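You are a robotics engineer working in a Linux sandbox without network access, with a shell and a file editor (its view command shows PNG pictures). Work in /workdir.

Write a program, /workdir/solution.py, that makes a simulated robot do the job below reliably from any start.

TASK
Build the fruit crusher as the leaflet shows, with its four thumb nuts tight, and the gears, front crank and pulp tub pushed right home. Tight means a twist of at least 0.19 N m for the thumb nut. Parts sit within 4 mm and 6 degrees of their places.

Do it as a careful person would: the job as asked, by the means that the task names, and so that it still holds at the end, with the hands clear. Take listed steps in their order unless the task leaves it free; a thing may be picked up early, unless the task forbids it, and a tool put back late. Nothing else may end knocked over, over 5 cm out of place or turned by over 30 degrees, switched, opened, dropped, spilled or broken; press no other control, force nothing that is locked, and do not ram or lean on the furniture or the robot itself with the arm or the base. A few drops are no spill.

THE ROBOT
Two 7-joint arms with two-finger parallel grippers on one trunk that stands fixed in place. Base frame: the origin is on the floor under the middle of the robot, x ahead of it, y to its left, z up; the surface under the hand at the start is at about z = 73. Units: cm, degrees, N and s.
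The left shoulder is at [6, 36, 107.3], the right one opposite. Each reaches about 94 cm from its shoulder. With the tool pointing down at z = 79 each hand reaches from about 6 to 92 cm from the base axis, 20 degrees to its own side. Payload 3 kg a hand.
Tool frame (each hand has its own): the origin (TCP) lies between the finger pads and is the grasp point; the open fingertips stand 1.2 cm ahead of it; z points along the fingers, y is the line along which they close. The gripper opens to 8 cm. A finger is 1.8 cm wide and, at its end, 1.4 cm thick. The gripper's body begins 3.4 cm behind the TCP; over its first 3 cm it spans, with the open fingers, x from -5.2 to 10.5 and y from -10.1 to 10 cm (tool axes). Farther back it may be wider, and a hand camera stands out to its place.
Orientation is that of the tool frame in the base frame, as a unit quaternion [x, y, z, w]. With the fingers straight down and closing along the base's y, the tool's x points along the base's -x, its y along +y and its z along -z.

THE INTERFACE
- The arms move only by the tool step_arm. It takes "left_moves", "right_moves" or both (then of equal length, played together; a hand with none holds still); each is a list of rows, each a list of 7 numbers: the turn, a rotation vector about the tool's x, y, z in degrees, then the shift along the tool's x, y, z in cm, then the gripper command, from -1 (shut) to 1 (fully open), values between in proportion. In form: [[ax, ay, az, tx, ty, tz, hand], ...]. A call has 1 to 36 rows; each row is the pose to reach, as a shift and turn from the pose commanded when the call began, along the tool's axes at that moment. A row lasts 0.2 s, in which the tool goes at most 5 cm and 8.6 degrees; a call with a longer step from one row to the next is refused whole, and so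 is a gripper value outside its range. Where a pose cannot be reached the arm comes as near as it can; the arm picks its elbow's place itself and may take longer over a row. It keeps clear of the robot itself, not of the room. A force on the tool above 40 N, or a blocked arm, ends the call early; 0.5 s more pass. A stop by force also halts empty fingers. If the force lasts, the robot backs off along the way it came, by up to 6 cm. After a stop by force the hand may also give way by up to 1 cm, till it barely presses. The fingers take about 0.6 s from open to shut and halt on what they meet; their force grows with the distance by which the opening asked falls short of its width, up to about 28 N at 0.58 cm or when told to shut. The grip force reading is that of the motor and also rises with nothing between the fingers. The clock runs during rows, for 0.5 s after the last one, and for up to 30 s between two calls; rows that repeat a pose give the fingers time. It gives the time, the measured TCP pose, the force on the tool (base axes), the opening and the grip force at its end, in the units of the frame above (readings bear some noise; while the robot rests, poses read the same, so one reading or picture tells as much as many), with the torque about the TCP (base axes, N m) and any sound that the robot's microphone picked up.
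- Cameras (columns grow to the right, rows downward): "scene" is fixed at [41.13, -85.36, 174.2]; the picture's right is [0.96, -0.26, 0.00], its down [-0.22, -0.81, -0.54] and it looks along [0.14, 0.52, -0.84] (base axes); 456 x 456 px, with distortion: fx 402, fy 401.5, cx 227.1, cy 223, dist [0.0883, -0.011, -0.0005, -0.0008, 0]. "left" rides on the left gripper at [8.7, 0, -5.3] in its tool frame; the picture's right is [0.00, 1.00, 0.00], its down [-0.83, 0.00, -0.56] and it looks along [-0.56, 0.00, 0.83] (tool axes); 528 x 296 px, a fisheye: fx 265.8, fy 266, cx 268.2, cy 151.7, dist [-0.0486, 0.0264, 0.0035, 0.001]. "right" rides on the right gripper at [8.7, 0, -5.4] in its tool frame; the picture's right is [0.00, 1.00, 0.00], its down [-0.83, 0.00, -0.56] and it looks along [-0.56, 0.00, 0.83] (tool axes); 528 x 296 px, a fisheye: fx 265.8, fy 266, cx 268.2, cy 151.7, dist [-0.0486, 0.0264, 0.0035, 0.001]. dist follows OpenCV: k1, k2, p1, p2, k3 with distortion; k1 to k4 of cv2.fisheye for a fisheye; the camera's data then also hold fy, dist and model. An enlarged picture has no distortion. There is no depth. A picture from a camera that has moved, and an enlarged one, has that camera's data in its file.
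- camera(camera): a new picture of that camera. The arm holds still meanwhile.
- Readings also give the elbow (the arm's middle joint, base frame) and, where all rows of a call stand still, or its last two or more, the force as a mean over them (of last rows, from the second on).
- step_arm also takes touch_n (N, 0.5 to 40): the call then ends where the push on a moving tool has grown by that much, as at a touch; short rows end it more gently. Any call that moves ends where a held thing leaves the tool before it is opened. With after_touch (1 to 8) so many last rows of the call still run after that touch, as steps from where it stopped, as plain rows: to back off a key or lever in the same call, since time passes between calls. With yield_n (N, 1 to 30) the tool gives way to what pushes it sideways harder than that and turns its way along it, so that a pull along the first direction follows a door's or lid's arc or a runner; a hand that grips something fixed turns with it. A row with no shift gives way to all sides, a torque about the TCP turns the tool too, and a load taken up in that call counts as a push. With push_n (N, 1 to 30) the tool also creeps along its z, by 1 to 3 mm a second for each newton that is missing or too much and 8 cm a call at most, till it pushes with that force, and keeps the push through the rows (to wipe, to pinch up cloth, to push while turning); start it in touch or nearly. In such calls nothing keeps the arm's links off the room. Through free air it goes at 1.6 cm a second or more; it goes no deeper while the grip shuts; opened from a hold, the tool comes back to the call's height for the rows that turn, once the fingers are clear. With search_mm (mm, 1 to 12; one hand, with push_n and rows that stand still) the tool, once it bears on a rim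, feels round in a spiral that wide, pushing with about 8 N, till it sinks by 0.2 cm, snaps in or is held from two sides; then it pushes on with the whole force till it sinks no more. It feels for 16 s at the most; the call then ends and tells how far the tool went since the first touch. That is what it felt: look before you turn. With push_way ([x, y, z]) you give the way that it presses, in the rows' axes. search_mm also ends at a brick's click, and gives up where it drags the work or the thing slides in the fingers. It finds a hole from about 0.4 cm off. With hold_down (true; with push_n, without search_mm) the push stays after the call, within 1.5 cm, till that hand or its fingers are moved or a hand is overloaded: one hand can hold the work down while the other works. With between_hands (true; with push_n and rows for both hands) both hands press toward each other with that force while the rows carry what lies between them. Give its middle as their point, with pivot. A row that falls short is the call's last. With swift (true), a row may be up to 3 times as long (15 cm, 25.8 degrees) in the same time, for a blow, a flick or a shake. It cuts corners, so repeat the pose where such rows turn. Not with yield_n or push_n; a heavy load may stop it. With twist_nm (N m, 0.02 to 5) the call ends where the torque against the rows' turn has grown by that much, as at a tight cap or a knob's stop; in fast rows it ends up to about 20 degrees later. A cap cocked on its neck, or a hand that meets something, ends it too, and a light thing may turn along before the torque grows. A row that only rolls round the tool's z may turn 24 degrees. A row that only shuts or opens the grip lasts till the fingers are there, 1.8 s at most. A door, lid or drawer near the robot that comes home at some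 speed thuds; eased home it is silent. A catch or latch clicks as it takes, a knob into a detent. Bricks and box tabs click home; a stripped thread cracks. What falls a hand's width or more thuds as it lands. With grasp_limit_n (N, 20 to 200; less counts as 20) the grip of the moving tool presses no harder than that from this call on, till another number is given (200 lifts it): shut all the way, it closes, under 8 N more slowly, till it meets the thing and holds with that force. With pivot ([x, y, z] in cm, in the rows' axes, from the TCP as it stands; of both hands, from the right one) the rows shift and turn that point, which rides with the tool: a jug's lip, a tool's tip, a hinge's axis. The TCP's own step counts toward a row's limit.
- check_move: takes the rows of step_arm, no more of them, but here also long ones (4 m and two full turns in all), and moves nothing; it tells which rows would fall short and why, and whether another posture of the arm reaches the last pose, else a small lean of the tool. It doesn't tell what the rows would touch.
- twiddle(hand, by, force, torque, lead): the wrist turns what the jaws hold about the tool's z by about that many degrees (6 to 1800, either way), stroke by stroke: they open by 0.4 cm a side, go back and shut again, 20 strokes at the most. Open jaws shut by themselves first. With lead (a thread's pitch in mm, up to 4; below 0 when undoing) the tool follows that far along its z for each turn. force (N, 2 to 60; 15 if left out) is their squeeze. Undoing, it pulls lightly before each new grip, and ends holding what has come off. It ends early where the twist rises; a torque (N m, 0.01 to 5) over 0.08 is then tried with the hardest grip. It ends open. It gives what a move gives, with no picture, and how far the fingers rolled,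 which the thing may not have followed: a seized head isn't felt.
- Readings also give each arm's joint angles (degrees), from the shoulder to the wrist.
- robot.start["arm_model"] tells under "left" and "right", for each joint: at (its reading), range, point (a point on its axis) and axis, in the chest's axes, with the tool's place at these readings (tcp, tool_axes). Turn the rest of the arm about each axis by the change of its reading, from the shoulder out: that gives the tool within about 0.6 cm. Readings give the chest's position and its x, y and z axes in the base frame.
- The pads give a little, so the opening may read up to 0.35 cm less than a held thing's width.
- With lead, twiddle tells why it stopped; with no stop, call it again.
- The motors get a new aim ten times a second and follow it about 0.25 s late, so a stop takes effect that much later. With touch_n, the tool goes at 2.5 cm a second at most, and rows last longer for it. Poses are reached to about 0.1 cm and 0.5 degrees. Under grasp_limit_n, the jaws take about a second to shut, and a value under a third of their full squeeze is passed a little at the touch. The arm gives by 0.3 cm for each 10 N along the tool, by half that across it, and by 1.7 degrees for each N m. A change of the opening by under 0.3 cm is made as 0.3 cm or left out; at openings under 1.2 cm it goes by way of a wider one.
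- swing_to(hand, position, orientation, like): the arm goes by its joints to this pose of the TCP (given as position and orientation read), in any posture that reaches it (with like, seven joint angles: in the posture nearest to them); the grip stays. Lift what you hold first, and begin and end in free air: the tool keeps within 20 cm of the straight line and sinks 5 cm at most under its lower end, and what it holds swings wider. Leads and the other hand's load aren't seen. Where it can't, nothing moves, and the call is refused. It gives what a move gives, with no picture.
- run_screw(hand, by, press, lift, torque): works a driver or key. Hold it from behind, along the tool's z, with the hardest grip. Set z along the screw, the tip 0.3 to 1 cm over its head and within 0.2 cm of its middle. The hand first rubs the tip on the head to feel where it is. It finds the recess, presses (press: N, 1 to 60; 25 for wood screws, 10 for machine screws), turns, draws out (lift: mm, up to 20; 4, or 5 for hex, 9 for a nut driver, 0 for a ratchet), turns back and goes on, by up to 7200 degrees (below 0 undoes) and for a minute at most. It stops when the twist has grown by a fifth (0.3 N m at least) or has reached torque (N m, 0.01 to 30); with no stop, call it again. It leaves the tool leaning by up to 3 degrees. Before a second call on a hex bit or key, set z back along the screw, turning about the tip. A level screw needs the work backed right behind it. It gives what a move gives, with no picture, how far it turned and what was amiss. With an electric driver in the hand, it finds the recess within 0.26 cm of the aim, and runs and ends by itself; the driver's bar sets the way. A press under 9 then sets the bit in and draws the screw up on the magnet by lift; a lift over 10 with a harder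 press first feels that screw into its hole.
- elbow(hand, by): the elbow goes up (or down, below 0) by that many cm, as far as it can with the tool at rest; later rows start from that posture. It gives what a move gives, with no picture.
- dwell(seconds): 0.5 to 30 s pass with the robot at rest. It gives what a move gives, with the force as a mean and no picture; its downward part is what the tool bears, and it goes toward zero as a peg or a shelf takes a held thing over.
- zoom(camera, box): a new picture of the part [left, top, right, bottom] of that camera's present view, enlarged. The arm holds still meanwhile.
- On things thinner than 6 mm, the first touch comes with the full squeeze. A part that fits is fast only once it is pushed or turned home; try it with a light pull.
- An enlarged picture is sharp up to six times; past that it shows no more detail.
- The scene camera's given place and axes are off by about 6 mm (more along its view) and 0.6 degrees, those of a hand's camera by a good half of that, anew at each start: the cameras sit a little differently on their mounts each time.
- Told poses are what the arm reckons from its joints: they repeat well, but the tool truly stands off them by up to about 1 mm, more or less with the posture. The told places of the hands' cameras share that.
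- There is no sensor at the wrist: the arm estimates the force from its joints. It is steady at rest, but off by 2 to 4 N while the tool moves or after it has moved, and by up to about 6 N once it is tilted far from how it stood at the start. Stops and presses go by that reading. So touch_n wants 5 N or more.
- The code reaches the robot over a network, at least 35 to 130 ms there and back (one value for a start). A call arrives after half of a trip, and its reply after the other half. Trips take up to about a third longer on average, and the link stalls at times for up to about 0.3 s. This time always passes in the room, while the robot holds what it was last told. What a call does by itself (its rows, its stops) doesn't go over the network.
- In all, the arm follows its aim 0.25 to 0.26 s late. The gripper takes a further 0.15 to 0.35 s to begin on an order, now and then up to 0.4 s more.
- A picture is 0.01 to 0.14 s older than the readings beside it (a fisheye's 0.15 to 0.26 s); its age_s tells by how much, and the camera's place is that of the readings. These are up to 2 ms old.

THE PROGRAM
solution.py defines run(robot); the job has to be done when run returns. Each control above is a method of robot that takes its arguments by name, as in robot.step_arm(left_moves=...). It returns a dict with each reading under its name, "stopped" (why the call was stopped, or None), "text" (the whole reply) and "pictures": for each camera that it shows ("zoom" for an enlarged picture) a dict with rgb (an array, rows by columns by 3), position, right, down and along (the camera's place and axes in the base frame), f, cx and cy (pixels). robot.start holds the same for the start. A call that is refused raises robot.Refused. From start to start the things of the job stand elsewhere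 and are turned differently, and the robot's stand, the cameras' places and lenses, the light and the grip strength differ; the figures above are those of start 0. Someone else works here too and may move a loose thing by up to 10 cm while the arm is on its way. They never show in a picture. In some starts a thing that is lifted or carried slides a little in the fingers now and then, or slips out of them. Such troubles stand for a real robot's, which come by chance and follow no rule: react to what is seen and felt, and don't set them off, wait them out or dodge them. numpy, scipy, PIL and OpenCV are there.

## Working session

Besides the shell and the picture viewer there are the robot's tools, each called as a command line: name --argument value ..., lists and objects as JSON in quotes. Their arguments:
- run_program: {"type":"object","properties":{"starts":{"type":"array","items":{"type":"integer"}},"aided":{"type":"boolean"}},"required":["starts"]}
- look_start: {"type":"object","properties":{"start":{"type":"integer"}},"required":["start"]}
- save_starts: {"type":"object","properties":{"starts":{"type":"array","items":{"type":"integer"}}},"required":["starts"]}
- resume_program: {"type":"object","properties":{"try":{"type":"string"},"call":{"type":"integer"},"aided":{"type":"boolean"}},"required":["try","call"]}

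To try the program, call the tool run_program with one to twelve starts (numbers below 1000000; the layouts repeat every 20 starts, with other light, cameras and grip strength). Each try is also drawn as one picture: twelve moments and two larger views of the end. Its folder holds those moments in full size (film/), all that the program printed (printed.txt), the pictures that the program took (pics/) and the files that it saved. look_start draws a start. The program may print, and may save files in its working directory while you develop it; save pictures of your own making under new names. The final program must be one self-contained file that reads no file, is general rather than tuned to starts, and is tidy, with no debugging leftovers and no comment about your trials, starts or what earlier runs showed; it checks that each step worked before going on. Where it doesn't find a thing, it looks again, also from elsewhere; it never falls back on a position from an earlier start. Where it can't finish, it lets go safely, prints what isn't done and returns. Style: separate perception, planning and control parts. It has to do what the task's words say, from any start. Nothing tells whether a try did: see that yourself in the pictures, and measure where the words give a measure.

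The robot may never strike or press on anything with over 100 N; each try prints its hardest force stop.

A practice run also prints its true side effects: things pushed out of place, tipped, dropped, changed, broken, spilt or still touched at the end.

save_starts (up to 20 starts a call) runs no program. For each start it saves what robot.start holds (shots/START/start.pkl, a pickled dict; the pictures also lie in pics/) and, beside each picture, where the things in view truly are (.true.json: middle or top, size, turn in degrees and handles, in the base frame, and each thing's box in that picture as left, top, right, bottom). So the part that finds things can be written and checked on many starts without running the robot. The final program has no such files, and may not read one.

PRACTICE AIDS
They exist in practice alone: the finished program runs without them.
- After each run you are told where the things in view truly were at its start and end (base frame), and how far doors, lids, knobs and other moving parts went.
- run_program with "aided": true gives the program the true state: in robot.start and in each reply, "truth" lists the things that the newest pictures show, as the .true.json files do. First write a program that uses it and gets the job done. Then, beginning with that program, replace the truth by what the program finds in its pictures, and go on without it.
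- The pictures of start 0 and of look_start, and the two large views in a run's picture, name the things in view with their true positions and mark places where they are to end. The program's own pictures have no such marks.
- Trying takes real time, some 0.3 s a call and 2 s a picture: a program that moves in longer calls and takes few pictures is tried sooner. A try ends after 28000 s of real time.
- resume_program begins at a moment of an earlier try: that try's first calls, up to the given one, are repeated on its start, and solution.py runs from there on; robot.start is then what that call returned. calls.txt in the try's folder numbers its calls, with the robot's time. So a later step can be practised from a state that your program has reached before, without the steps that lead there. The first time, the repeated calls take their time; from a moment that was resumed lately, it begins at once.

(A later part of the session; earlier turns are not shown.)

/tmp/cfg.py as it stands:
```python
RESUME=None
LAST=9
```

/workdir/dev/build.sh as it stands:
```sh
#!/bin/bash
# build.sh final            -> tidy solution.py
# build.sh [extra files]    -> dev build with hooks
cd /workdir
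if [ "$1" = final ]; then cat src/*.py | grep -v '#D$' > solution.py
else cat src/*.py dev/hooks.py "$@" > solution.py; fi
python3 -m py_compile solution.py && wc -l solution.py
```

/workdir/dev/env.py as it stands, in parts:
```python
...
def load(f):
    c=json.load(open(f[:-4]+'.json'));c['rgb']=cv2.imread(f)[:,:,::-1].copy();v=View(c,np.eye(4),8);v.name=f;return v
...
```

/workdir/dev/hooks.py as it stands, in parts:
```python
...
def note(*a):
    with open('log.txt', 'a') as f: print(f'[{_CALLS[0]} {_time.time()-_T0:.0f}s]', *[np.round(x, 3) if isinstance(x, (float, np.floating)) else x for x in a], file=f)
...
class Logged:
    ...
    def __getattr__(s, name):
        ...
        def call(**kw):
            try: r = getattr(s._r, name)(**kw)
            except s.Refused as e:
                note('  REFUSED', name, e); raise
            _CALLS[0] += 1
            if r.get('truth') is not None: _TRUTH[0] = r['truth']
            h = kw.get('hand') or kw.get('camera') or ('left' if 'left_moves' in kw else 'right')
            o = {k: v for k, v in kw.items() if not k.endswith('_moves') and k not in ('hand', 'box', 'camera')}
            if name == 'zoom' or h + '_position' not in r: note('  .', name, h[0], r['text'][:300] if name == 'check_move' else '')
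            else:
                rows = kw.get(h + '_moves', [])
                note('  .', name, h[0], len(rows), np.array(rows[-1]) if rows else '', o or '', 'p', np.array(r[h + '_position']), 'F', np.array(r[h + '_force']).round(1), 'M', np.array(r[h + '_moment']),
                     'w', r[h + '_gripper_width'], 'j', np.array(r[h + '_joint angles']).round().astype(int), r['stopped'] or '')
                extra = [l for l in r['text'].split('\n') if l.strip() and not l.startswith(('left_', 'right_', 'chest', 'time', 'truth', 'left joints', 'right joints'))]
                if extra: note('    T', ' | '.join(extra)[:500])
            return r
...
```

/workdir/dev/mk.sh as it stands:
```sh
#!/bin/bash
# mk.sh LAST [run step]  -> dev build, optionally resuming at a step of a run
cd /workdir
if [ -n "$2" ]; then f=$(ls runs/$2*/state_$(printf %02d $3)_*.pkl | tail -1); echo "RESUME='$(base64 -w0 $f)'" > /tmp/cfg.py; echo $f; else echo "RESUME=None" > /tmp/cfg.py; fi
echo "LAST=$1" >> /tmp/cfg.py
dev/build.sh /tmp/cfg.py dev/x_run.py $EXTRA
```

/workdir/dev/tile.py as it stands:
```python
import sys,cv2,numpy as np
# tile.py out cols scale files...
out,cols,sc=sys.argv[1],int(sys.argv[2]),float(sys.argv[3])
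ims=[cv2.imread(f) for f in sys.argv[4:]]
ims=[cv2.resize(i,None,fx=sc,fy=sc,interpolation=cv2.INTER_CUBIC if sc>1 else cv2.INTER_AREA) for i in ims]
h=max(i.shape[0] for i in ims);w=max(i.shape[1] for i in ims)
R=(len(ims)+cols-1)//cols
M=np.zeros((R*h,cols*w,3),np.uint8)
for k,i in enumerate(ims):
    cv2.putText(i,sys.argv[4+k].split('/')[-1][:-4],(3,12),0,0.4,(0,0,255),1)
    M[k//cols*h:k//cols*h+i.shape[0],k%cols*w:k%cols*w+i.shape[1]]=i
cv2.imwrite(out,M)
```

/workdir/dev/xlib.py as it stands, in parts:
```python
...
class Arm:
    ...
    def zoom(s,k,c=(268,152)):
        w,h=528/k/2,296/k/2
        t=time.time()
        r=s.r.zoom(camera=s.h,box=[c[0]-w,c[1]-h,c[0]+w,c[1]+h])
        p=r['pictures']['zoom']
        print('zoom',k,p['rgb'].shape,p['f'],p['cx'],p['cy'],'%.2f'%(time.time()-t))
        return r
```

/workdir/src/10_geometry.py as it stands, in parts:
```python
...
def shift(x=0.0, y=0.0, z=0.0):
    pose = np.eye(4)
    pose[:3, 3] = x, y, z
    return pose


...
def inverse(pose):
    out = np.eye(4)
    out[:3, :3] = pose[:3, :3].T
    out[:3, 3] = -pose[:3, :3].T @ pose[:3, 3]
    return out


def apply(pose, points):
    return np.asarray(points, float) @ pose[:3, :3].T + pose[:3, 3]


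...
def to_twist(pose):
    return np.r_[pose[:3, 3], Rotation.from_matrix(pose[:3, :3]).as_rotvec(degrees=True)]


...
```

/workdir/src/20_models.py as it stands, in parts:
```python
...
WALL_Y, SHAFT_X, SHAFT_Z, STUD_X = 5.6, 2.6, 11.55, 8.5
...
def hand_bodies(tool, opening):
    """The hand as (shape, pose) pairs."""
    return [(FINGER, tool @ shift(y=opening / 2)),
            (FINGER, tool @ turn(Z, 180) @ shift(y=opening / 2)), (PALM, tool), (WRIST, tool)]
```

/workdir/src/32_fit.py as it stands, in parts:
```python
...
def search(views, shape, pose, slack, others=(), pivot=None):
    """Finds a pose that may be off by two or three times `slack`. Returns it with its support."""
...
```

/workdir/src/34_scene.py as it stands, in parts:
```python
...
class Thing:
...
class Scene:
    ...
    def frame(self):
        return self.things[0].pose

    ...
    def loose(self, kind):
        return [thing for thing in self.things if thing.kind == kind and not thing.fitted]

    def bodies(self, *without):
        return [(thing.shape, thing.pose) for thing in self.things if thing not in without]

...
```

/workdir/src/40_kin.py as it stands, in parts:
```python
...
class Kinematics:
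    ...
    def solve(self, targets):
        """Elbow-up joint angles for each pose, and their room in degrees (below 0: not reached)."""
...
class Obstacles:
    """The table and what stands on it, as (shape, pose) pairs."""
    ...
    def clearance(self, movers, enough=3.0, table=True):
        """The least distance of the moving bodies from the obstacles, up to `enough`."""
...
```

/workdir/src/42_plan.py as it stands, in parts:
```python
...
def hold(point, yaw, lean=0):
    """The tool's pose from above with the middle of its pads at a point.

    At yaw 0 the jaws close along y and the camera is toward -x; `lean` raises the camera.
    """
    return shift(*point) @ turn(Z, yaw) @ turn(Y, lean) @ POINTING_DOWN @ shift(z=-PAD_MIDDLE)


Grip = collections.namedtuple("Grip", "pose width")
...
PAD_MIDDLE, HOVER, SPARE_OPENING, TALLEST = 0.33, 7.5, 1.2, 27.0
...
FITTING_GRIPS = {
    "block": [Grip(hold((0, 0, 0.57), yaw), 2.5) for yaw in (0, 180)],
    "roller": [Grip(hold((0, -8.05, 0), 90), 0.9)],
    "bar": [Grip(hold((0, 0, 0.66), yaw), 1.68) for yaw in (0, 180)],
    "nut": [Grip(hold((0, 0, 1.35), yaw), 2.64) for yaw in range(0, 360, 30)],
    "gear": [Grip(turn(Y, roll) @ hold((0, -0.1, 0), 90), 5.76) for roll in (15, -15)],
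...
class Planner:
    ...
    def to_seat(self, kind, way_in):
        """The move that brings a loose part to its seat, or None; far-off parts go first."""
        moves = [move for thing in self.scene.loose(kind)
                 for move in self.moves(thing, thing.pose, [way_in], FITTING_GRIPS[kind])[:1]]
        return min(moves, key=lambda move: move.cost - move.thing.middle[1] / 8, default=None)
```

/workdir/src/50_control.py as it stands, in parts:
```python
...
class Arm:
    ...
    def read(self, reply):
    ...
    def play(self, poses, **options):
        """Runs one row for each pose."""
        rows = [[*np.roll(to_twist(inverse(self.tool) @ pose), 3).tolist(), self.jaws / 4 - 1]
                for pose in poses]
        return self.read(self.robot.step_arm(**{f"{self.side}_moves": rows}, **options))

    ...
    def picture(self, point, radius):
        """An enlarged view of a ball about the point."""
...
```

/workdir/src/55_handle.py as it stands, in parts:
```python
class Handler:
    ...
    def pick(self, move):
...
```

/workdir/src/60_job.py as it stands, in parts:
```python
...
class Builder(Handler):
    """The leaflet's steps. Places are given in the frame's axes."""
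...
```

View /workdir/view/a.jpg

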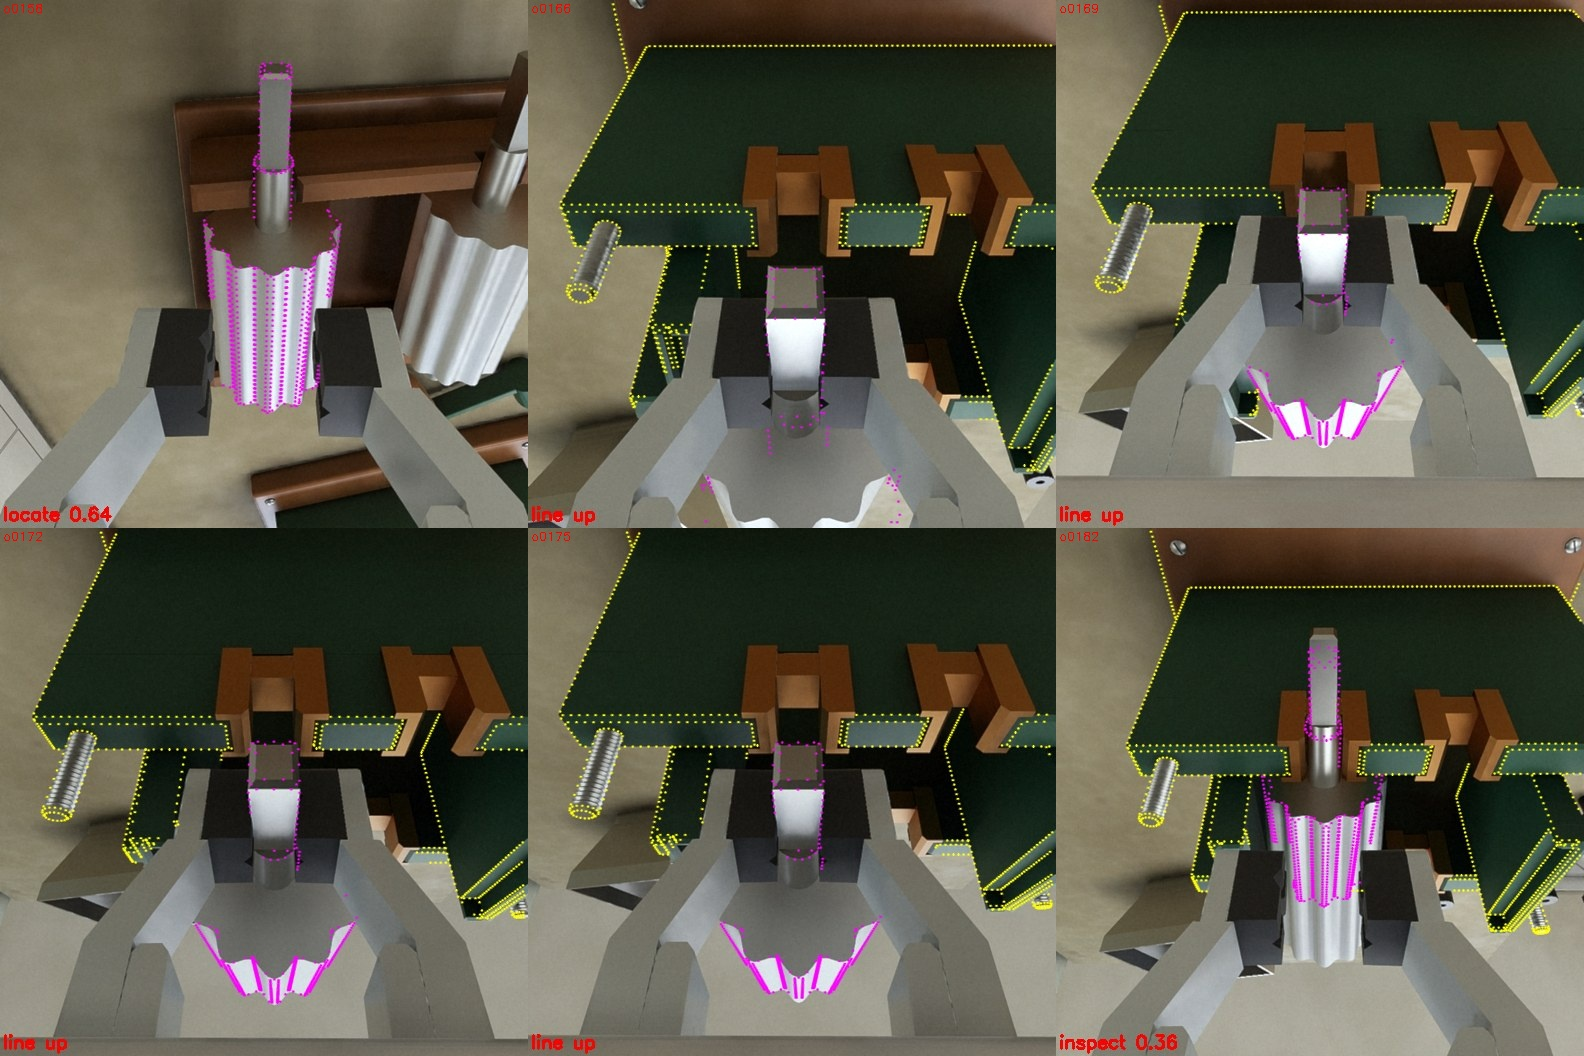

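```bash
cd /workdir && cat >> dev/env.py <<'E'
def show(*a): pass
def keep_view(*a): pass
class FakeRobot: pass
def restore(run, step):
    d=pickle.load(open(sorted(glob.glob(f'/workdir/runs/{run}*/state_{step:02d}_*.pkl'))[-1],'rb'))
    r=FakeRobot(); r.start=dict(d['start'],pictures=d['pics']); b=Builder(r)
    for a in (b.left,b.right): a.__dict__.update(d['arms'][a.side]); b.frames[a]=d['frames'][a.side]
    b.arm,b.scene.level,b.headroom=getattr(b,d['arm']),d['level'],d['headroom']
    for t in d['things']: b.scene.things.append(Thing(t['kind'],t['pose'])); b.scene.things[-1].__dict__.update(t)
    return b
E
cat > /tmp/t.py <<'E'
exec(open('/workdir/dev/env.py').read())
b=restore('014',6)
print(b.right.kinematics.low,b.right.kinematics.high)
t=b.scene.loose('roller')[0]; g=FITTING_GRIPS['roller'][0]
seat=b.scene.frame@shift(-SHAFT_X,0,SHAFT_Z)
ob=Obstacles(b.scene.level,b.scene.bodies(t))
for T in [t.pose@g.pose@shift(z=-k) for k in (0,3,7.5)]+[seat@g.pose,shift(z=6.5)@seat@g.pose]:
    print(T[:3,3].round(1),[ (j.round(),r.round()) for j,r in [b.right.kinematics.solve([T])]], ob.clearance(hand_bodies(T,2.1),1,False))
print({k:v for k,v in b.robot.start.items() if k not in('pictures','arm_model','text')})
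E
python3 /tmp/t.py; cat runs/014_start28/calls.txt | sed -n 155,170p | cut -c1-200; ls runs/014_start28/film
```

```text
[-164.  -99. -164.    6. -164.  -33. -209.] [164.  99. 164. 174. 164. 179. 119.]
[ 51.6 -46.2  76.9] [(array([[-13.,  24.,   0., 146.,   4.,   2., -96.]]), array([35.]))] -0.25698565276723295
[ 51.2 -46.1  79.9] [(array([[-12.,  19.,   0., 148.,   3.,   6., -96.]]), array([39.]))] 1
[ 50.7 -46.   84.4] [(array([[-13.,  10.,   0., 150.,   2.,  12., -95.]]), array([45.]))] 1
[ 52.6 -12.9  84.9] [(array([[ 26.,  17.,  -0., 134.,  -0.,  29., -64.]]), array([62.]))] 0.2758026674980565
[ 52.6 -12.9  91.4] [(array([[ 26.,   9.,  -0., 133.,  -0.,  38., -64.]]), array([71.]))] 1
{'stopped': None, 'time': 0.0, 'left_position': [44.0, 34.17, 108.65], 'left_orientation': [0.0, 1.0, 0.0, -0.001], 'left_force': [0.0, 0.0, 0.0], 'left_moment': [0.0, 0.0, 0.0], 'left_gripper_width': 7.99, 'left_grasp_force': 0.1, 'left_joint angles': [2.1, -30.4, 0.6, 146.3, 0.3, 64.2, 2.5], 'left_elbow': [-2.89, 36.21, 138.7], 'right_position': [55.76, -13.21, 108.6], 'right_orientation': [0.0, 1.0, 0.0, 0.0], 'right_force': [0.0, 0.0, 0.0], 'right_moment': [0.0, 0.0, 0.0], 'right_gripper_width': 7.99, 'right_grasp_force': 0.1, 'right_joint angles': [16.9, -0.7, 7.7, 117.1, 0.1, 63.5, 24.5], 'right_elbow': [13.1, -32.69, 139.01], 'chest position': [-0.01, 0.01, 107.31], 'chest axes': [[1.0, 0.0, 0.0], [0.0, 1.0, 0.0], [0.0, 0.0, 1.0]]}
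155 254.3 s zoom
156 258.3 s step_arm
157 259.3 s dwell
158 259.4 s zoom
159 261.2 s step_arm
160 263.7 s step_arm
161 264.9 s step_arm
162 266.8 s step_arm
163 269.6 s step_arm
164 272.1 s step_arm
165 273.2 s dwell
166 273.2 s zoom
167 275.6 s step_arm
168 276.6 s dwell
169 276.7 s zoom
170 278.4 s step_arm
00_0s.png
01_17s.png
02_36s.png
03_53s.png
04_70s.png
05_90s.png
06_132s.png
07_156s.png
08_184s.png
09_218s.png
10_259s.png
11_295s.png
```

```bash
cd /workdir && sed -i "s/'w', r\[h + '_gripper_width'\], 'j'/'w', r[h + '_gripper_width'], 'g', r[h + '_grasp_force'], 'j'/" dev/hooks.py && cat > dev/x_rol.py <<'E'

def exp(self, end):
    seat = shift(end * SHAFT_X, 0, SHAFT_Z)
    move = self.planner.to_seat('roller', [self.scene.frame @ p for p in [shift(z=6.5) @ seat, seat]])
    self.pick(move)
    arm = self.arm
    def meas(txt):
        v = arm.picture(apply(arm.tool, [-1, 0, 0.5]), 6)
        pose, r = search([v], self.load.shape, arm.tool @ self.grasp, [0.2, 0.05, 0.2, 1, 6, 1], (), arm.tool @ shift(z=PAD_MIDDLE))
        note(txt, to_twist(inverse(arm.tool) @ pose @ self.grip.pose), r)
        show(v, [(self.load.shape, pose)], (), txt)
    meas('lifted')
    arm.read(self.robot.dwell(seconds=15)); meas('15 s')
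    arm.read(self.robot.dwell(seconds=15)); meas('30 s')
    for lim in (26, 23, 20):
        arm.play([arm.tool] * 3, grasp_limit_n=lim)
        arm.read(self.robot.dwell(seconds=5)); meas(f'limit {lim}')
Builder.fit_roller = exp
E
EXTRA=dev/x_rol.py dev/mk.sh 5 014_start28 5
```

```text
runs/014_start28/state_05_155.pkl
1532 solution.py
```

resume_program --try "014_start28" --call 155 --aided true

```text
start 28: the program ran to its end; ended at 325 s after 27 calls; force stops 0; side effects: gr roller is still touched; picture: runs/015_start28/film.png
truly, at the start (base frame, cm): bearing block middle [49.1, 37.2, 74.3], turned 121.0 degrees; bearing block middle [45.7, 22.5, 74.3], turned -132.0 degrees; bearing block middle [30.6, 1.1, 74.3], turned -174.0 degrees; bearing block middle [42.4, 11.4, 74.3], turned 41.0 degrees; fluted roller middle [52.5, -40.0, 76.6], turned -9.0 degrees; gear middle [39.6, -43.6, 77.1], turned -1.0 degrees; keeper bar middle [35.2, -2.8, 73.5], turned -5.0 degrees; fluted roller middle [60.8, -41.4, 76.6], turned 171.0 degrees; gear middle [39.5, -49.0, 77.1], turned -1.0 degrees; keeper bar middle [39.5, -5.0, 73.5], turned 0.0 degrees; crank middle [50.3, -23.2, 74.1], turned 20.0 degrees; hopper middle [72.9, 34.3, 76.9], turned -160.0 degrees; pulp tub middle [58.8, 14.7, 75.5], turned 108.0 degrees; thumb nut middle [34.1, 34.0, 74.6], turned -86.0 degrees; thumb nut middle [32.4, 28.1, 74.6], turned -77.0 degrees; thumb nut middle [43.9, 29.4, 74.6], turned -90.0 degrees
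truly, at the end (base frame, cm): bearing block middle [57.6, 0.6, 84.2], turned 90.0 degrees; bearing block middle [52.4, 0.6, 84.2], turned -90.0 degrees; bearing block middle [52.4, -10.6, 84.2], turned -90.0 degrees; bearing block middle [57.6, -10.6, 84.2], turned 90.0 degrees; fluted roller middle [52.6, -40.1, 76.6], turned -9.0 degrees; gear middle [39.6, -43.6, 77.1], turned -1.0 degrees; keeper bar middle [35.2, -2.8, 73.5], turned -5.0 degrees; fluted roller middle [60.6, -41.5, 79.2], turned -134.0 degrees; gear middle [39.5, -49.0, 77.1], turned -1.0 degrees; keeper bar middle [39.5, -5.0, 73.5], turned 0.0 degrees; crank middle [50.3, -23.2, 74.1], turned 20.0 degrees; hopper middle [72.9, 34.3, 76.9], turned -160.0 degrees; pulp tub middle [58.8, 14.7, 75.5], turned 108.0 degrees; thumb nut middle [34.1, 34.0, 74.6], turned -86.0 degrees; thumb nut middle [32.4, 28.1, 74.6], turned -77.0 degrees; thumb nut middle [43.9, 29.4, 74.6], turned -90.0 degrees
```

```bash
cd /workdir && cut -c1-250 runs/015_start28/log.txt;  python3 dev/tile.py view/a.jpg 3 0.8 runs/015_start28/o01[6-9]*.jpg
```

```text
[155 161s] ===== 5 roller (1,)
[156 163s]   . step_arm r 15 [ -5.97  -6.36 100.57   8.19  37.35   7.8   -0.47]  p [ 61.16 -47.81  84.49] F [-0.1 -0.7 -1.6] M [-0.01  0.15  0.07] w 2.05 g 0.1 j [ -9  26  -3 118   1  44 -93] 
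[157 163s]   . dwell r 0  {'seconds': 0.5} p [ 61.17 -47.79  84.51] F [-0.1 -0.6 -1.5] M [-0.02  0.13  0.06] w 2.05 g 0.0 j [ -8  26  -3 118   1  44 -93] 
[158 164s]   . zoom r 
[158 165s] locate roller [-0.06 -0.02  0.13  0.36  1.88 -0.14] 0.611
[159 165s]   . step_arm r 4 [-1.79 -0.57  0.31 -0.02  0.09  3.56 -0.47]  p [ 60.63 -47.7   81.04] F [-1.8 -1.1  0.8] M [ 0.02 -0.11  0.15] w 2.05 g 0.1 j [ -9  30  -3 118   2  42 -94] 
[160 167s]   . step_arm r 11 [-0.08  0.29 -0.05  0.03  0.01  4.05 -0.47] {'touch_n': 10} p [ 59.94 -47.61  76.99] F [-1.3 -2.5  1.1] M [ 0.36 -0.04  0.12] w 2.05 g 0.1 j [ -8  34  -4 118   4  37 -95] 
[161 168s]   . step_arm r 1 [ 0.  0.  0.  0.  0.  0. -1.]  p [ 59.92 -47.6   77.  ] F [-1.4 -2.   1.2] M [0.17 0.05 0.29] w 0.9 g 26.6 j [ -8  34  -4 118   3  38 -94] 
[162 170s]   . step_arm r 7 [ 0.    0.    0.    0.    0.66 -3.94 -1.  ]  p [ 59.9  -47.58  80.97] F [-1.3 -0.4 -6. ] M [-0.29  0.11  0.04] w 0.9 g 26.3 j [ -8  29  -4 119   3  41 -94] 
[163 171s]   . dwell r 0  {'seconds': 0.5} p [ 59.9  -47.59  80.96] F [-1.3 -0.4 -6. ] M [-0.27  0.11  0.02] w 0.9 g 25.7 j [ -8  29  -4 119   3  41 -94] 
[164 172s]   . zoom r 
[164 172s] lifted [-0.1  -0.08 -0.52 -1.04  2.51 -1.96] 0.418
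[165 190s]   . dwell r 0  {'seconds': 15} p [ 59.9  -47.59  80.96] F [-1.3 -0.3 -6.1] M [-0.3   0.09  0.03] w 0.9 g 26.5 j [ -8  29  -4 119   3  41 -94] 
[166 191s]   . dwell r 0  {'seconds': 0.5} p [ 59.9  -47.59  80.96] F [-1.3 -0.3 -6.1] M [-0.28  0.1   0.03] w 0.9 g 25.6 j [ -8  29  -4 119   3  41 -94] 
[167 192s]   . zoom r 
[167 192s] 15 s [-0.17 -0.14 -0.07  0.17 12.66 -0.22] 0.58
[168 206s]   . dwell r 0  {'seconds': 15} p [ 59.9  -47.59  80.96] F [-1.1 -0.3 -6.1] M [-0.28  0.13  0.04] w 0.9 g 26.0 j [ -8  29  -4 119   3  41 -94] 
[169 207s]   . dwell r 0  {'seconds': 0.5} p [ 59.9  -47.59  80.96] F [-1.2 -0.3 -6. ] M [-0.27  0.1   0.04] w 0.9 g 25.7 j [ -8  29  -4 119   3  41 -94] 
[170 208s]   . zoom r 
[170 209s] 30 s [-0.16 -0.14 -0.06  1.08 12.97 -0.4 ] 0.598
[171 210s]   . step_arm r 3 [ 0.  0.  0.  0.  0.  0. -1.] {'grasp_limit_n': 26} p [ 59.9  -47.59  80.96] F [-1.1 -0.2 -6.1] M [-0.29  0.12  0.04] w 0.9 g 25.5 j [ -8  29  -4 119   3  41 -94] 
[172 214s]   . dwell r 0  {'seconds': 5} p [ 59.9  -47.59  80.96] F [-1.2 -0.3 -6. ] M [-0.3   0.1   0.04] w 0.9 g 25.8 j [ -8  29  -4 119   3  41 -94] 
[173 215s]   . dwell r 0  {'seconds': 0.5} p [ 59.9  -47.59  80.96] F [-1.2 -0.2 -6. ] M [-0.29  0.09  0.03] w 0.9 g 25.6 j [ -8  29  -4 119   3  41 -94] 
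[174 216s]   . zoom r 
[174 216s] limit 26 [-0.14 -0.15 -0.08  0.23 12.94 -0.2 ] 0.623
[175 217s]   . step_arm r 3 [ 0.  0.  0.  0.  0.  0. -1.] {'grasp_limit_n': 23} p [ 59.9  -47.59  80.96] F [-1.2 -0.3 -5.9] M [-0.29  0.09  0.05] w 0.9 g 26.1 j [ -8  29  -4 119   3  41 -94] 
[176 223s]   . dwell r 0  {'seconds': 5} p [ 59.9  -47.59  80.96] F [-1.1 -0.5 -6. ] M [-0.29  0.11  0.03] w 0.9 g 25.8 j [ -8  29  -4 119   3  41 -94] 
[177 224s]   . dwell r 0  {'seconds': 0.5} p [ 59.9  -47.59  80.96] F [-1.1 -0.5 -5.9] M [-0.28  0.09  0.04] w 0.9 g 26.3 j [ -8  29  -4 119   3  41 -94] 
[178 225s]   . zoom r 
[178 225s] limit 23 [-0.17 -0.14 -0.07  0.87 13.13 -0.36] 0.636
[179 226s]   . step_arm r 3 [ 0.  0.  0.  0.  0.  0. -1.] {'grasp_limit_n': 20} p [ 59.9  -47.59  80.96] F [-1.1 -0.4 -5.9] M [-0.28  0.1   0.02] w 0.9 g 26.2 j [ -8  29  -4 119   3  41 -94] 
[180 231s]   . dwell r 0  {'seconds': 5} p [ 59.9  -47.59  80.96] F [-1.1 -0.4 -6. ] M [-0.29  0.1   0.04] w 0.9 g 25.6 j [ -8  29  -4 119   3  41 -94] 
[181 232s]   . dwell r 0  {'seconds': 0.5} p [ 59.9  -47.59  80.96] F [-1.1 -0.4 -6. ] M [-0.29  0.1   0.04] w 0.9 g 26.2 j [ -8  29  -4 119   3  41 -94] 
[182 233s]   . zoom r 
[182 233s] limit 20 [-0.14 -0.14 -0.09  0.51 13.24 -0.32] 0.642
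```

View /workdir/view/a.jpg

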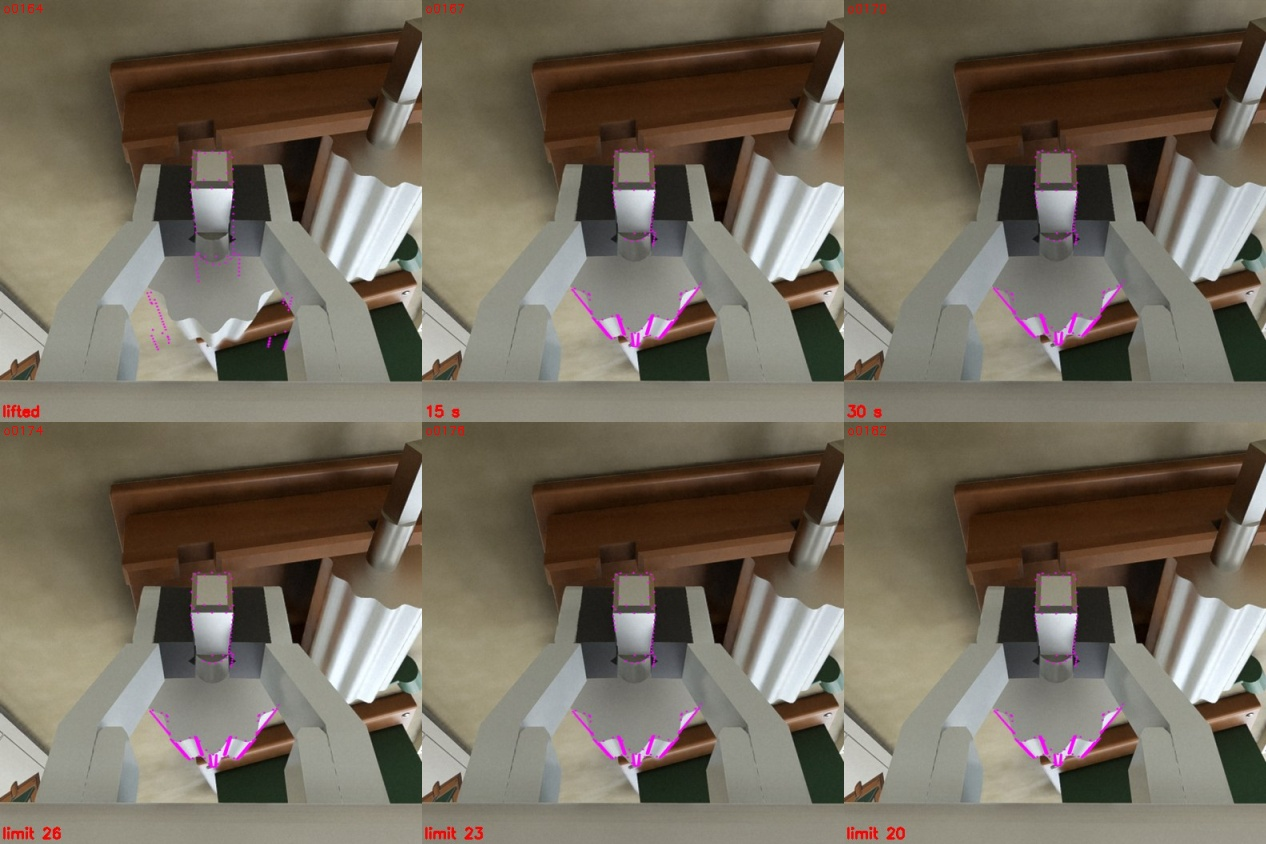

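```bash
cd /workdir && cat > dev/x_rol.py <<'E'

FITTING_GRIPS['roller'] = [Grip(hold((0, 0, 2.42), 90), 2.95)]
def exp(self, end):
    seat = shift(end * SHAFT_X, 0, SHAFT_Z)
    move = self.planner.to_seat('roller', [self.scene.frame @ p for p in [shift(z=6.5) @ seat, shift(z=2) @ seat]])
    self.pick(move)
    arm = self.arm
    def meas(txt):
        v = arm.picture(apply(arm.tool, [2, 0, 2.5]), 7)
        pose, r = search([v], self.load.shape, arm.tool @ self.grasp, [0.2, 0.05, 0.2, 2, 3, 1], (), arm.tool @ shift(z=PAD_MIDDLE))
        note(txt, to_twist(inverse(arm.tool) @ pose @ self.grip.pose), r)
        show(v, [(self.load.shape, pose)], (), txt)
    meas('lifted')
    arm.read(self.robot.dwell(seconds=20)); meas('20 s')
    T = arm.tool
    arm.play([shift(y=3 * s) @ T for s in (1, 0, -1, 0) * 2] + [shift(x=3 * s) @ T for s in (1, 0) * 3] + [shift(z=3 * s) @ T for s in (1, 0) * 3]); meas('shaken')
Builder.fit_roller = exp
E
EXTRA=dev/x_rol.py dev/mk.sh 5 014_start28 5
```

```text
runs/014_start28/state_05_155.pkl
1531 solution.py
```

resume_program --try "014_start28" --call 155 --aided true

```text
start 28: the program crashed; ended at 265 s after 6 calls; force stops 0; side effects: gr roller is still touched; picture: runs/016_start28/film.png
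truly, at the start (base frame, cm): bearing block middle [49.1, 37.2, 74.3], turned 121.0 degrees; bearing block middle [45.7, 22.5, 74.3], turned -132.0 degrees; bearing block middle [30.6, 1.1, 74.3], turned -174.0 degrees; bearing block middle [42.4, 11.4, 74.3], turned 41.0 degrees; fluted roller middle [52.5, -40.0, 76.6], turned -9.0 degrees; gear middle [39.6, -43.6, 77.1], turned -1.0 degrees; keeper bar middle [35.2, -2.8, 73.5], turned -5.0 degrees; fluted roller middle [60.8, -41.4, 76.6], turned 171.0 degrees; gear middle [39.5, -49.0, 77.1], turned -1.0 degrees; keeper bar middle [39.5, -5.0, 73.5], turned 0.0 degrees; crank middle [50.3, -23.2, 74.1], turned 20.0 degrees; hopper middle [72.9, 34.3, 76.9], turned -160.0 degrees; pulp tub middle [58.8, 14.7, 75.5], turned 108.0 degrees; thumb nut middle [34.1, 34.0, 74.6], turned -86.0 degrees; thumb nut middle [32.4, 28.1, 74.6], turned -77.0 degrees; thumb nut middle [43.9, 29.4, 74.6], turned -90.0 degrees
truly, at the end (base frame, cm): fluted roller middle [52.8, -40.1, 76.6], turned -10.0 degrees; gear middle [39.6, -43.6, 77.1], turned -1.0 degrees; keeper bar middle [35.2, -2.8, 73.5], turned -5.0 degrees; fluted roller middle [60.9, -41.4, 76.6], turned 171.0 degrees; gear middle [39.5, -49.0, 77.1], turned -1.0 degrees; keeper bar middle [39.5, -5.0, 73.5], turned 0.0 degrees; crank middle [50.3, -23.2, 74.1], turned 20.0 degrees; hopper middle [72.9, 34.3, 76.9], turned -160.0 degrees; pulp tub middle [58.8, 14.7, 75.5], turned 108.0 degrees; thumb nut middle [34.1, 34.0, 74.6], turned -86.0 degrees; thumb nut middle [32.4, 28.1, 74.6], turned -77.0 degrees; thumb nut middle [43.9, 29.4, 74.6], turned -90.0 degrees; thumb nut middle [33.2, 12.0, 74.6], turned -60.0 degrees; roller rest middle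 [57.0, -39.1, 74.9], turned -100.0 degrees; gear rest middle [39.5, -46.3, 74.3], turned -91.0 degrees; leaflet middle [86.4, -25.3, 86.3], turned -94.0 degrees
Traceback (most recent call last):
  File "solution.py", line 1514, in run
    note('=====', k, name, args); f(*args)
                                  ~^^^^^^^
  File "solution.py", line 1520, in exp
    self.pick(move)
    ~~~~~~~~~^^^^^^
  File "solution.py", line 1331, in pick
    raise Setback(f"the jaws missed the {thing.kind}")
<run_path>.Setback: the jaws missed the roller
```

```bash
cd /workdir && cut -c1-250 runs/016_start28/log.txt;  python3 dev/tile.py view/a.jpg 2 1.0 runs/016_start28/o01[5-9]*.jpg
```

```text
[155 1s] ===== 5 roller (1,)
[156 2s]   . step_arm r 15 [  4.96   6.82 100.52  -0.92  27.42   5.44   0.04]  p [ 51.75 -38.09  86.94] F [-0.2 -1.3 -1.4] M [0.07 0.05 0.09] w 4.18 g 0.0 j [ -4   5   2 150  -4  17 -80] 
[157 3s]   . dwell r 0  {'seconds': 0.5} p [ 51.76 -38.08  86.94] F [-0.2 -1.3 -1.4] M [0.07 0.03 0.07] w 4.18 g 0.0 j [ -4   5   2 150  -4  17 -80] 
[158 4s]   . zoom r 
[158 4s] locate roller [-0.13 -0.03  0.22 -0.69 -2.71  0.27] 0.612
[159 4s]   . step_arm r 4 [ 2.8   0.02  0.01 -0.04  0.52  3.45  0.04]  p [ 51.79 -38.04  83.4 ] F [-1.5 -0.6  1.1] M [ 0.05 -0.12  0.19] w 4.18 g 0.2 j [ -3  12   0 151  -8   7 -76] 
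[160 5s]   . step_arm r 10 [ 0.05  0.22 -0.19  0.04  0.07  3.93  0.04] {'touch_n': 10} p [ 52.35 -38.18  79.52] F [-1.1 -2.2  1. ] M [ 0.27 -0.08  0.2 ] w 4.18 g 0.0 j [  0  20  -4 149 -11   1 -74] 
[161 6s]   . step_arm r 1 [ 0.  0.  0.  0.  0.  0. -1.]  p [ 52.52 -38.17  80.25] F [-3.  -1.2 14.1] M [ 0.16 -0.22  0.19] w 0.0 g 21.0 j [ -1  18  -3 149 -10   2 -74] 
```

View /workdir/view/a.jpg

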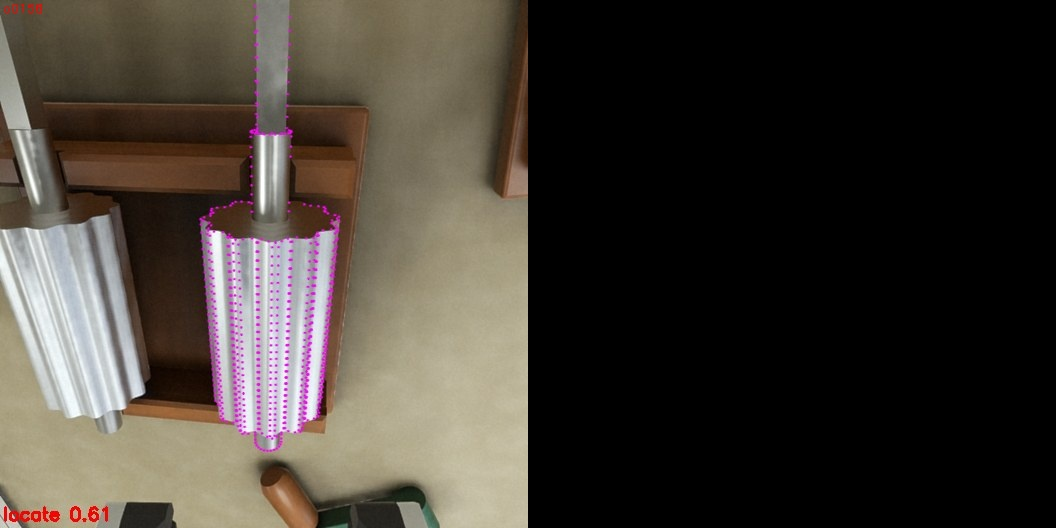

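```bash
cd /workdir && cat dev/meas.py; ls runs/015_start28/pics runs/016_start28/pics; python3 - <<'E'
import cv2,glob,numpy as np
f=sorted(glob.glob('/workdir/runs/015_start28/pics/*zoom.png'))
a=cv2.imread(f[0])[180:440,160:420]; b=cv2.imread(f[2])[240:500,140:400]
c=cv2.imread(sorted(glob.glob('/workdir/runs/016_start28/pics/*zoom.png'))[0])[110:370,140:400]
d=cv2.imread(sorted(glob.glob('/workdir/runs/016_start28/pics/*zoom.png'))[0])[110:370,0:260]
R=lambda x:cv2.resize(x,None,fx=2.6,fy=2.6,interpolation=cv2.INTER_CUBIC)
cv2.imwrite('/workdir/view/a.jpg',np.vstack([np.hstack([R(a),R(b)]),np.hstack([R(c),R(d)])]))
E
```

```text
exec(open('/workdir/dev/env.py').read())
from scipy.optimize import least_squares
def allv(g): return np.vstack(list(g[0])+[m[0] for m in g[1]])
def bind(sh,g):
    I=np.zeros((len(sh.points),2),int);Fr=np.zeros(len(sh.points));done=np.zeros(len(sh.points),bool);o=0
    for s in list(g[0])+[m[0] for m in g[1]]:
        d=s[None]-sh.points[:,None];t=unit(sh.tangents)[:,None];al=(d*t).sum(2);off=np.linalg.norm(d-al[...,None]*t,axis=2)
        a=np.where((off<1e-6)&(al<0),al,-1e9);b=np.where((off<1e-6)&(al>0),al,1e9)
        ok=(a.max(1)>-1e8)&(b.min(1)<1e8)&~done
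        I[ok,0]=a.argmax(1)[ok]+o;I[ok,1]=b.argmin(1)[ok]+o;Fr[ok]=(-a.max(1)/(b.min(1)-a.max(1)))[ok];done|=ok;o+=len(s)
    assert done.all()
    return I,Fr
def bundle(models,sights,sig,reaches=(6,4,3,2,2),psig=0.1):
    """models: {name:(make,par,fixed,step)}; sights: [(view,model,others,place)], place(x dict)->(camera,pose,fscale); sig: {key: array}"""
    keys=list(sig); S=dict((k,np.atleast_1d(np.array(v,float))) for k,v in sig.items())
    for m,(mk,par,fx,st) in models.items():
        S['#'+m]=np.array([psig for k in par if k not in fx]); keys.append('#'+m)
    off=np.cumsum([0]+[len(S[k]) for k in keys]); sl={k:slice(a,b) for k,a,b in zip(keys,off,off[1:])}
    s=np.concatenate([S[k] for k in keys]); u=np.zeros(len(s))
    class D:
        def __init__(z,u): z.u=u; z.used=set()
        def __getitem__(z,k): z.used.add(k); return (z.u*s)[sl[k]]
    f0={id(v):v.focal for v,*_ in sights}
    def params(m,u):
        mk,par,fx,st=models[m]; q=dict(par)
        for k,d in zip([k for k in par if k not in fx],D(u)['#'+m]): q[k]=par[k]+d
        return q
    for it,reach in enumerate(reaches):
        M={}
        for m,(mk,par,fx,st) in models.items():
            g=mk(**params(m,u)); sh=Shape(*g,step=st); I,Fr=bind(sh,g); dP=[]
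            for j in range(sl['#'+m].start,sl['#'+m].stop):
                w=u.copy(); w[j]+=1e-3; A=allv(mk(**params(m,w))); dP.append((A[I[:,0]]*(1-Fr[:,None])+A[I[:,1]]*Fr[:,None]-sh.points)/1e-3)
            M[m]=(sh,np.array(dP).reshape(-1,len(sh.points),3)*(it>0),u[sl['#'+m]].copy())
        C=[]
        for v,m,oth,pl in sights:
            v.pose,P,fs=pl(D(u)); v.focal=f0[id(v)]*fs
            idx,px,nm,ln=v.edges_of(M[m][0],P,oth)
            if not len(idx): C.append(None); continue
            o,tr=v.nearest_steps(px,nm,reach); w=tr*np.minimum(ln,12)/15; w*=min(1,100/(w.sum()+1e-9)); ok=w>0
            C.append((idx[ok],(px+nm*o[:,None])[ok],nm[ok],w[ok]))
        for _ in range(3):
            H=np.eye(len(s)); b=-u.copy(); R=[]
            for (v,m,oth,pl),c in zip(sights,C):
                if c is None: continue
                idx,t,nm,w=c; sh,dP,u0=M[m]; dP=dP[:,idx]
                def res(u):
                    d=D(u); cam,P,fs=pl(d); pts=sh.points[idx]+np.tensordot(u[sl['#'+m]]-u0,dP,1); l=apply(inverse(cam)@P,pts)
                    return ((l[:,:2]/l[:,2:]*f0[id(v)]*fs+v.centre-t)*nm).sum(1),d.used
                r,used=res(u); cols=np.concatenate([np.arange(len(s))[sl[k]] for k in [*used,'#'+m]]); J=[]
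                for j in cols:
                    z=u.copy(); z[j]+=1e-3; J.append((res(z)[0]-r)/1e-3)
                J=np.array(J); W=w/(1+(r/(0.35*reach))**2)/0.25
                H[np.ix_(cols,cols)]+=(J*W)@J.T; b[cols]-=(J*W)@r; R.append(np.median(abs(r)) if len(r) else 0)
            u=u+np.linalg.solve(H,b)
    sd=np.sqrt(np.diag(np.linalg.inv(H)))*s
    print('med res',np.round(np.mean(R),2))
    for m,(mk,par,fx,st) in models.items():
        q=params(m,u); print(m,', '.join(f'{k}={q[k]:.3f}'+('?' if e>0.02 else '') for k,e in zip([k for k in par if k not in fx],sd[sl['#'+m]])))
    for v,m,oth,pl in sights: v.pose=pl(D(u))[0]
    return D(u),{m:Shape(*models[m][0](**params(m,u)),step=models[m][3]) for m in models}
runs/015_start28/pics:
185_zoom.json
185_zoom.png
189_zoom.json
189_zoom.png
195_zoom.json
195_zoom.png
199_zoom.json
199_zoom.png
203_zoom.json
203_zoom.png
207_zoom.json
207_zoom.png
212_zoom.json
212_zoom.png
216_zoom.json
216_zoom.png

runs/016_start28/pics:
186_zoom.json
186_zoom.png
189_zoom.json
189_zoom.png
```

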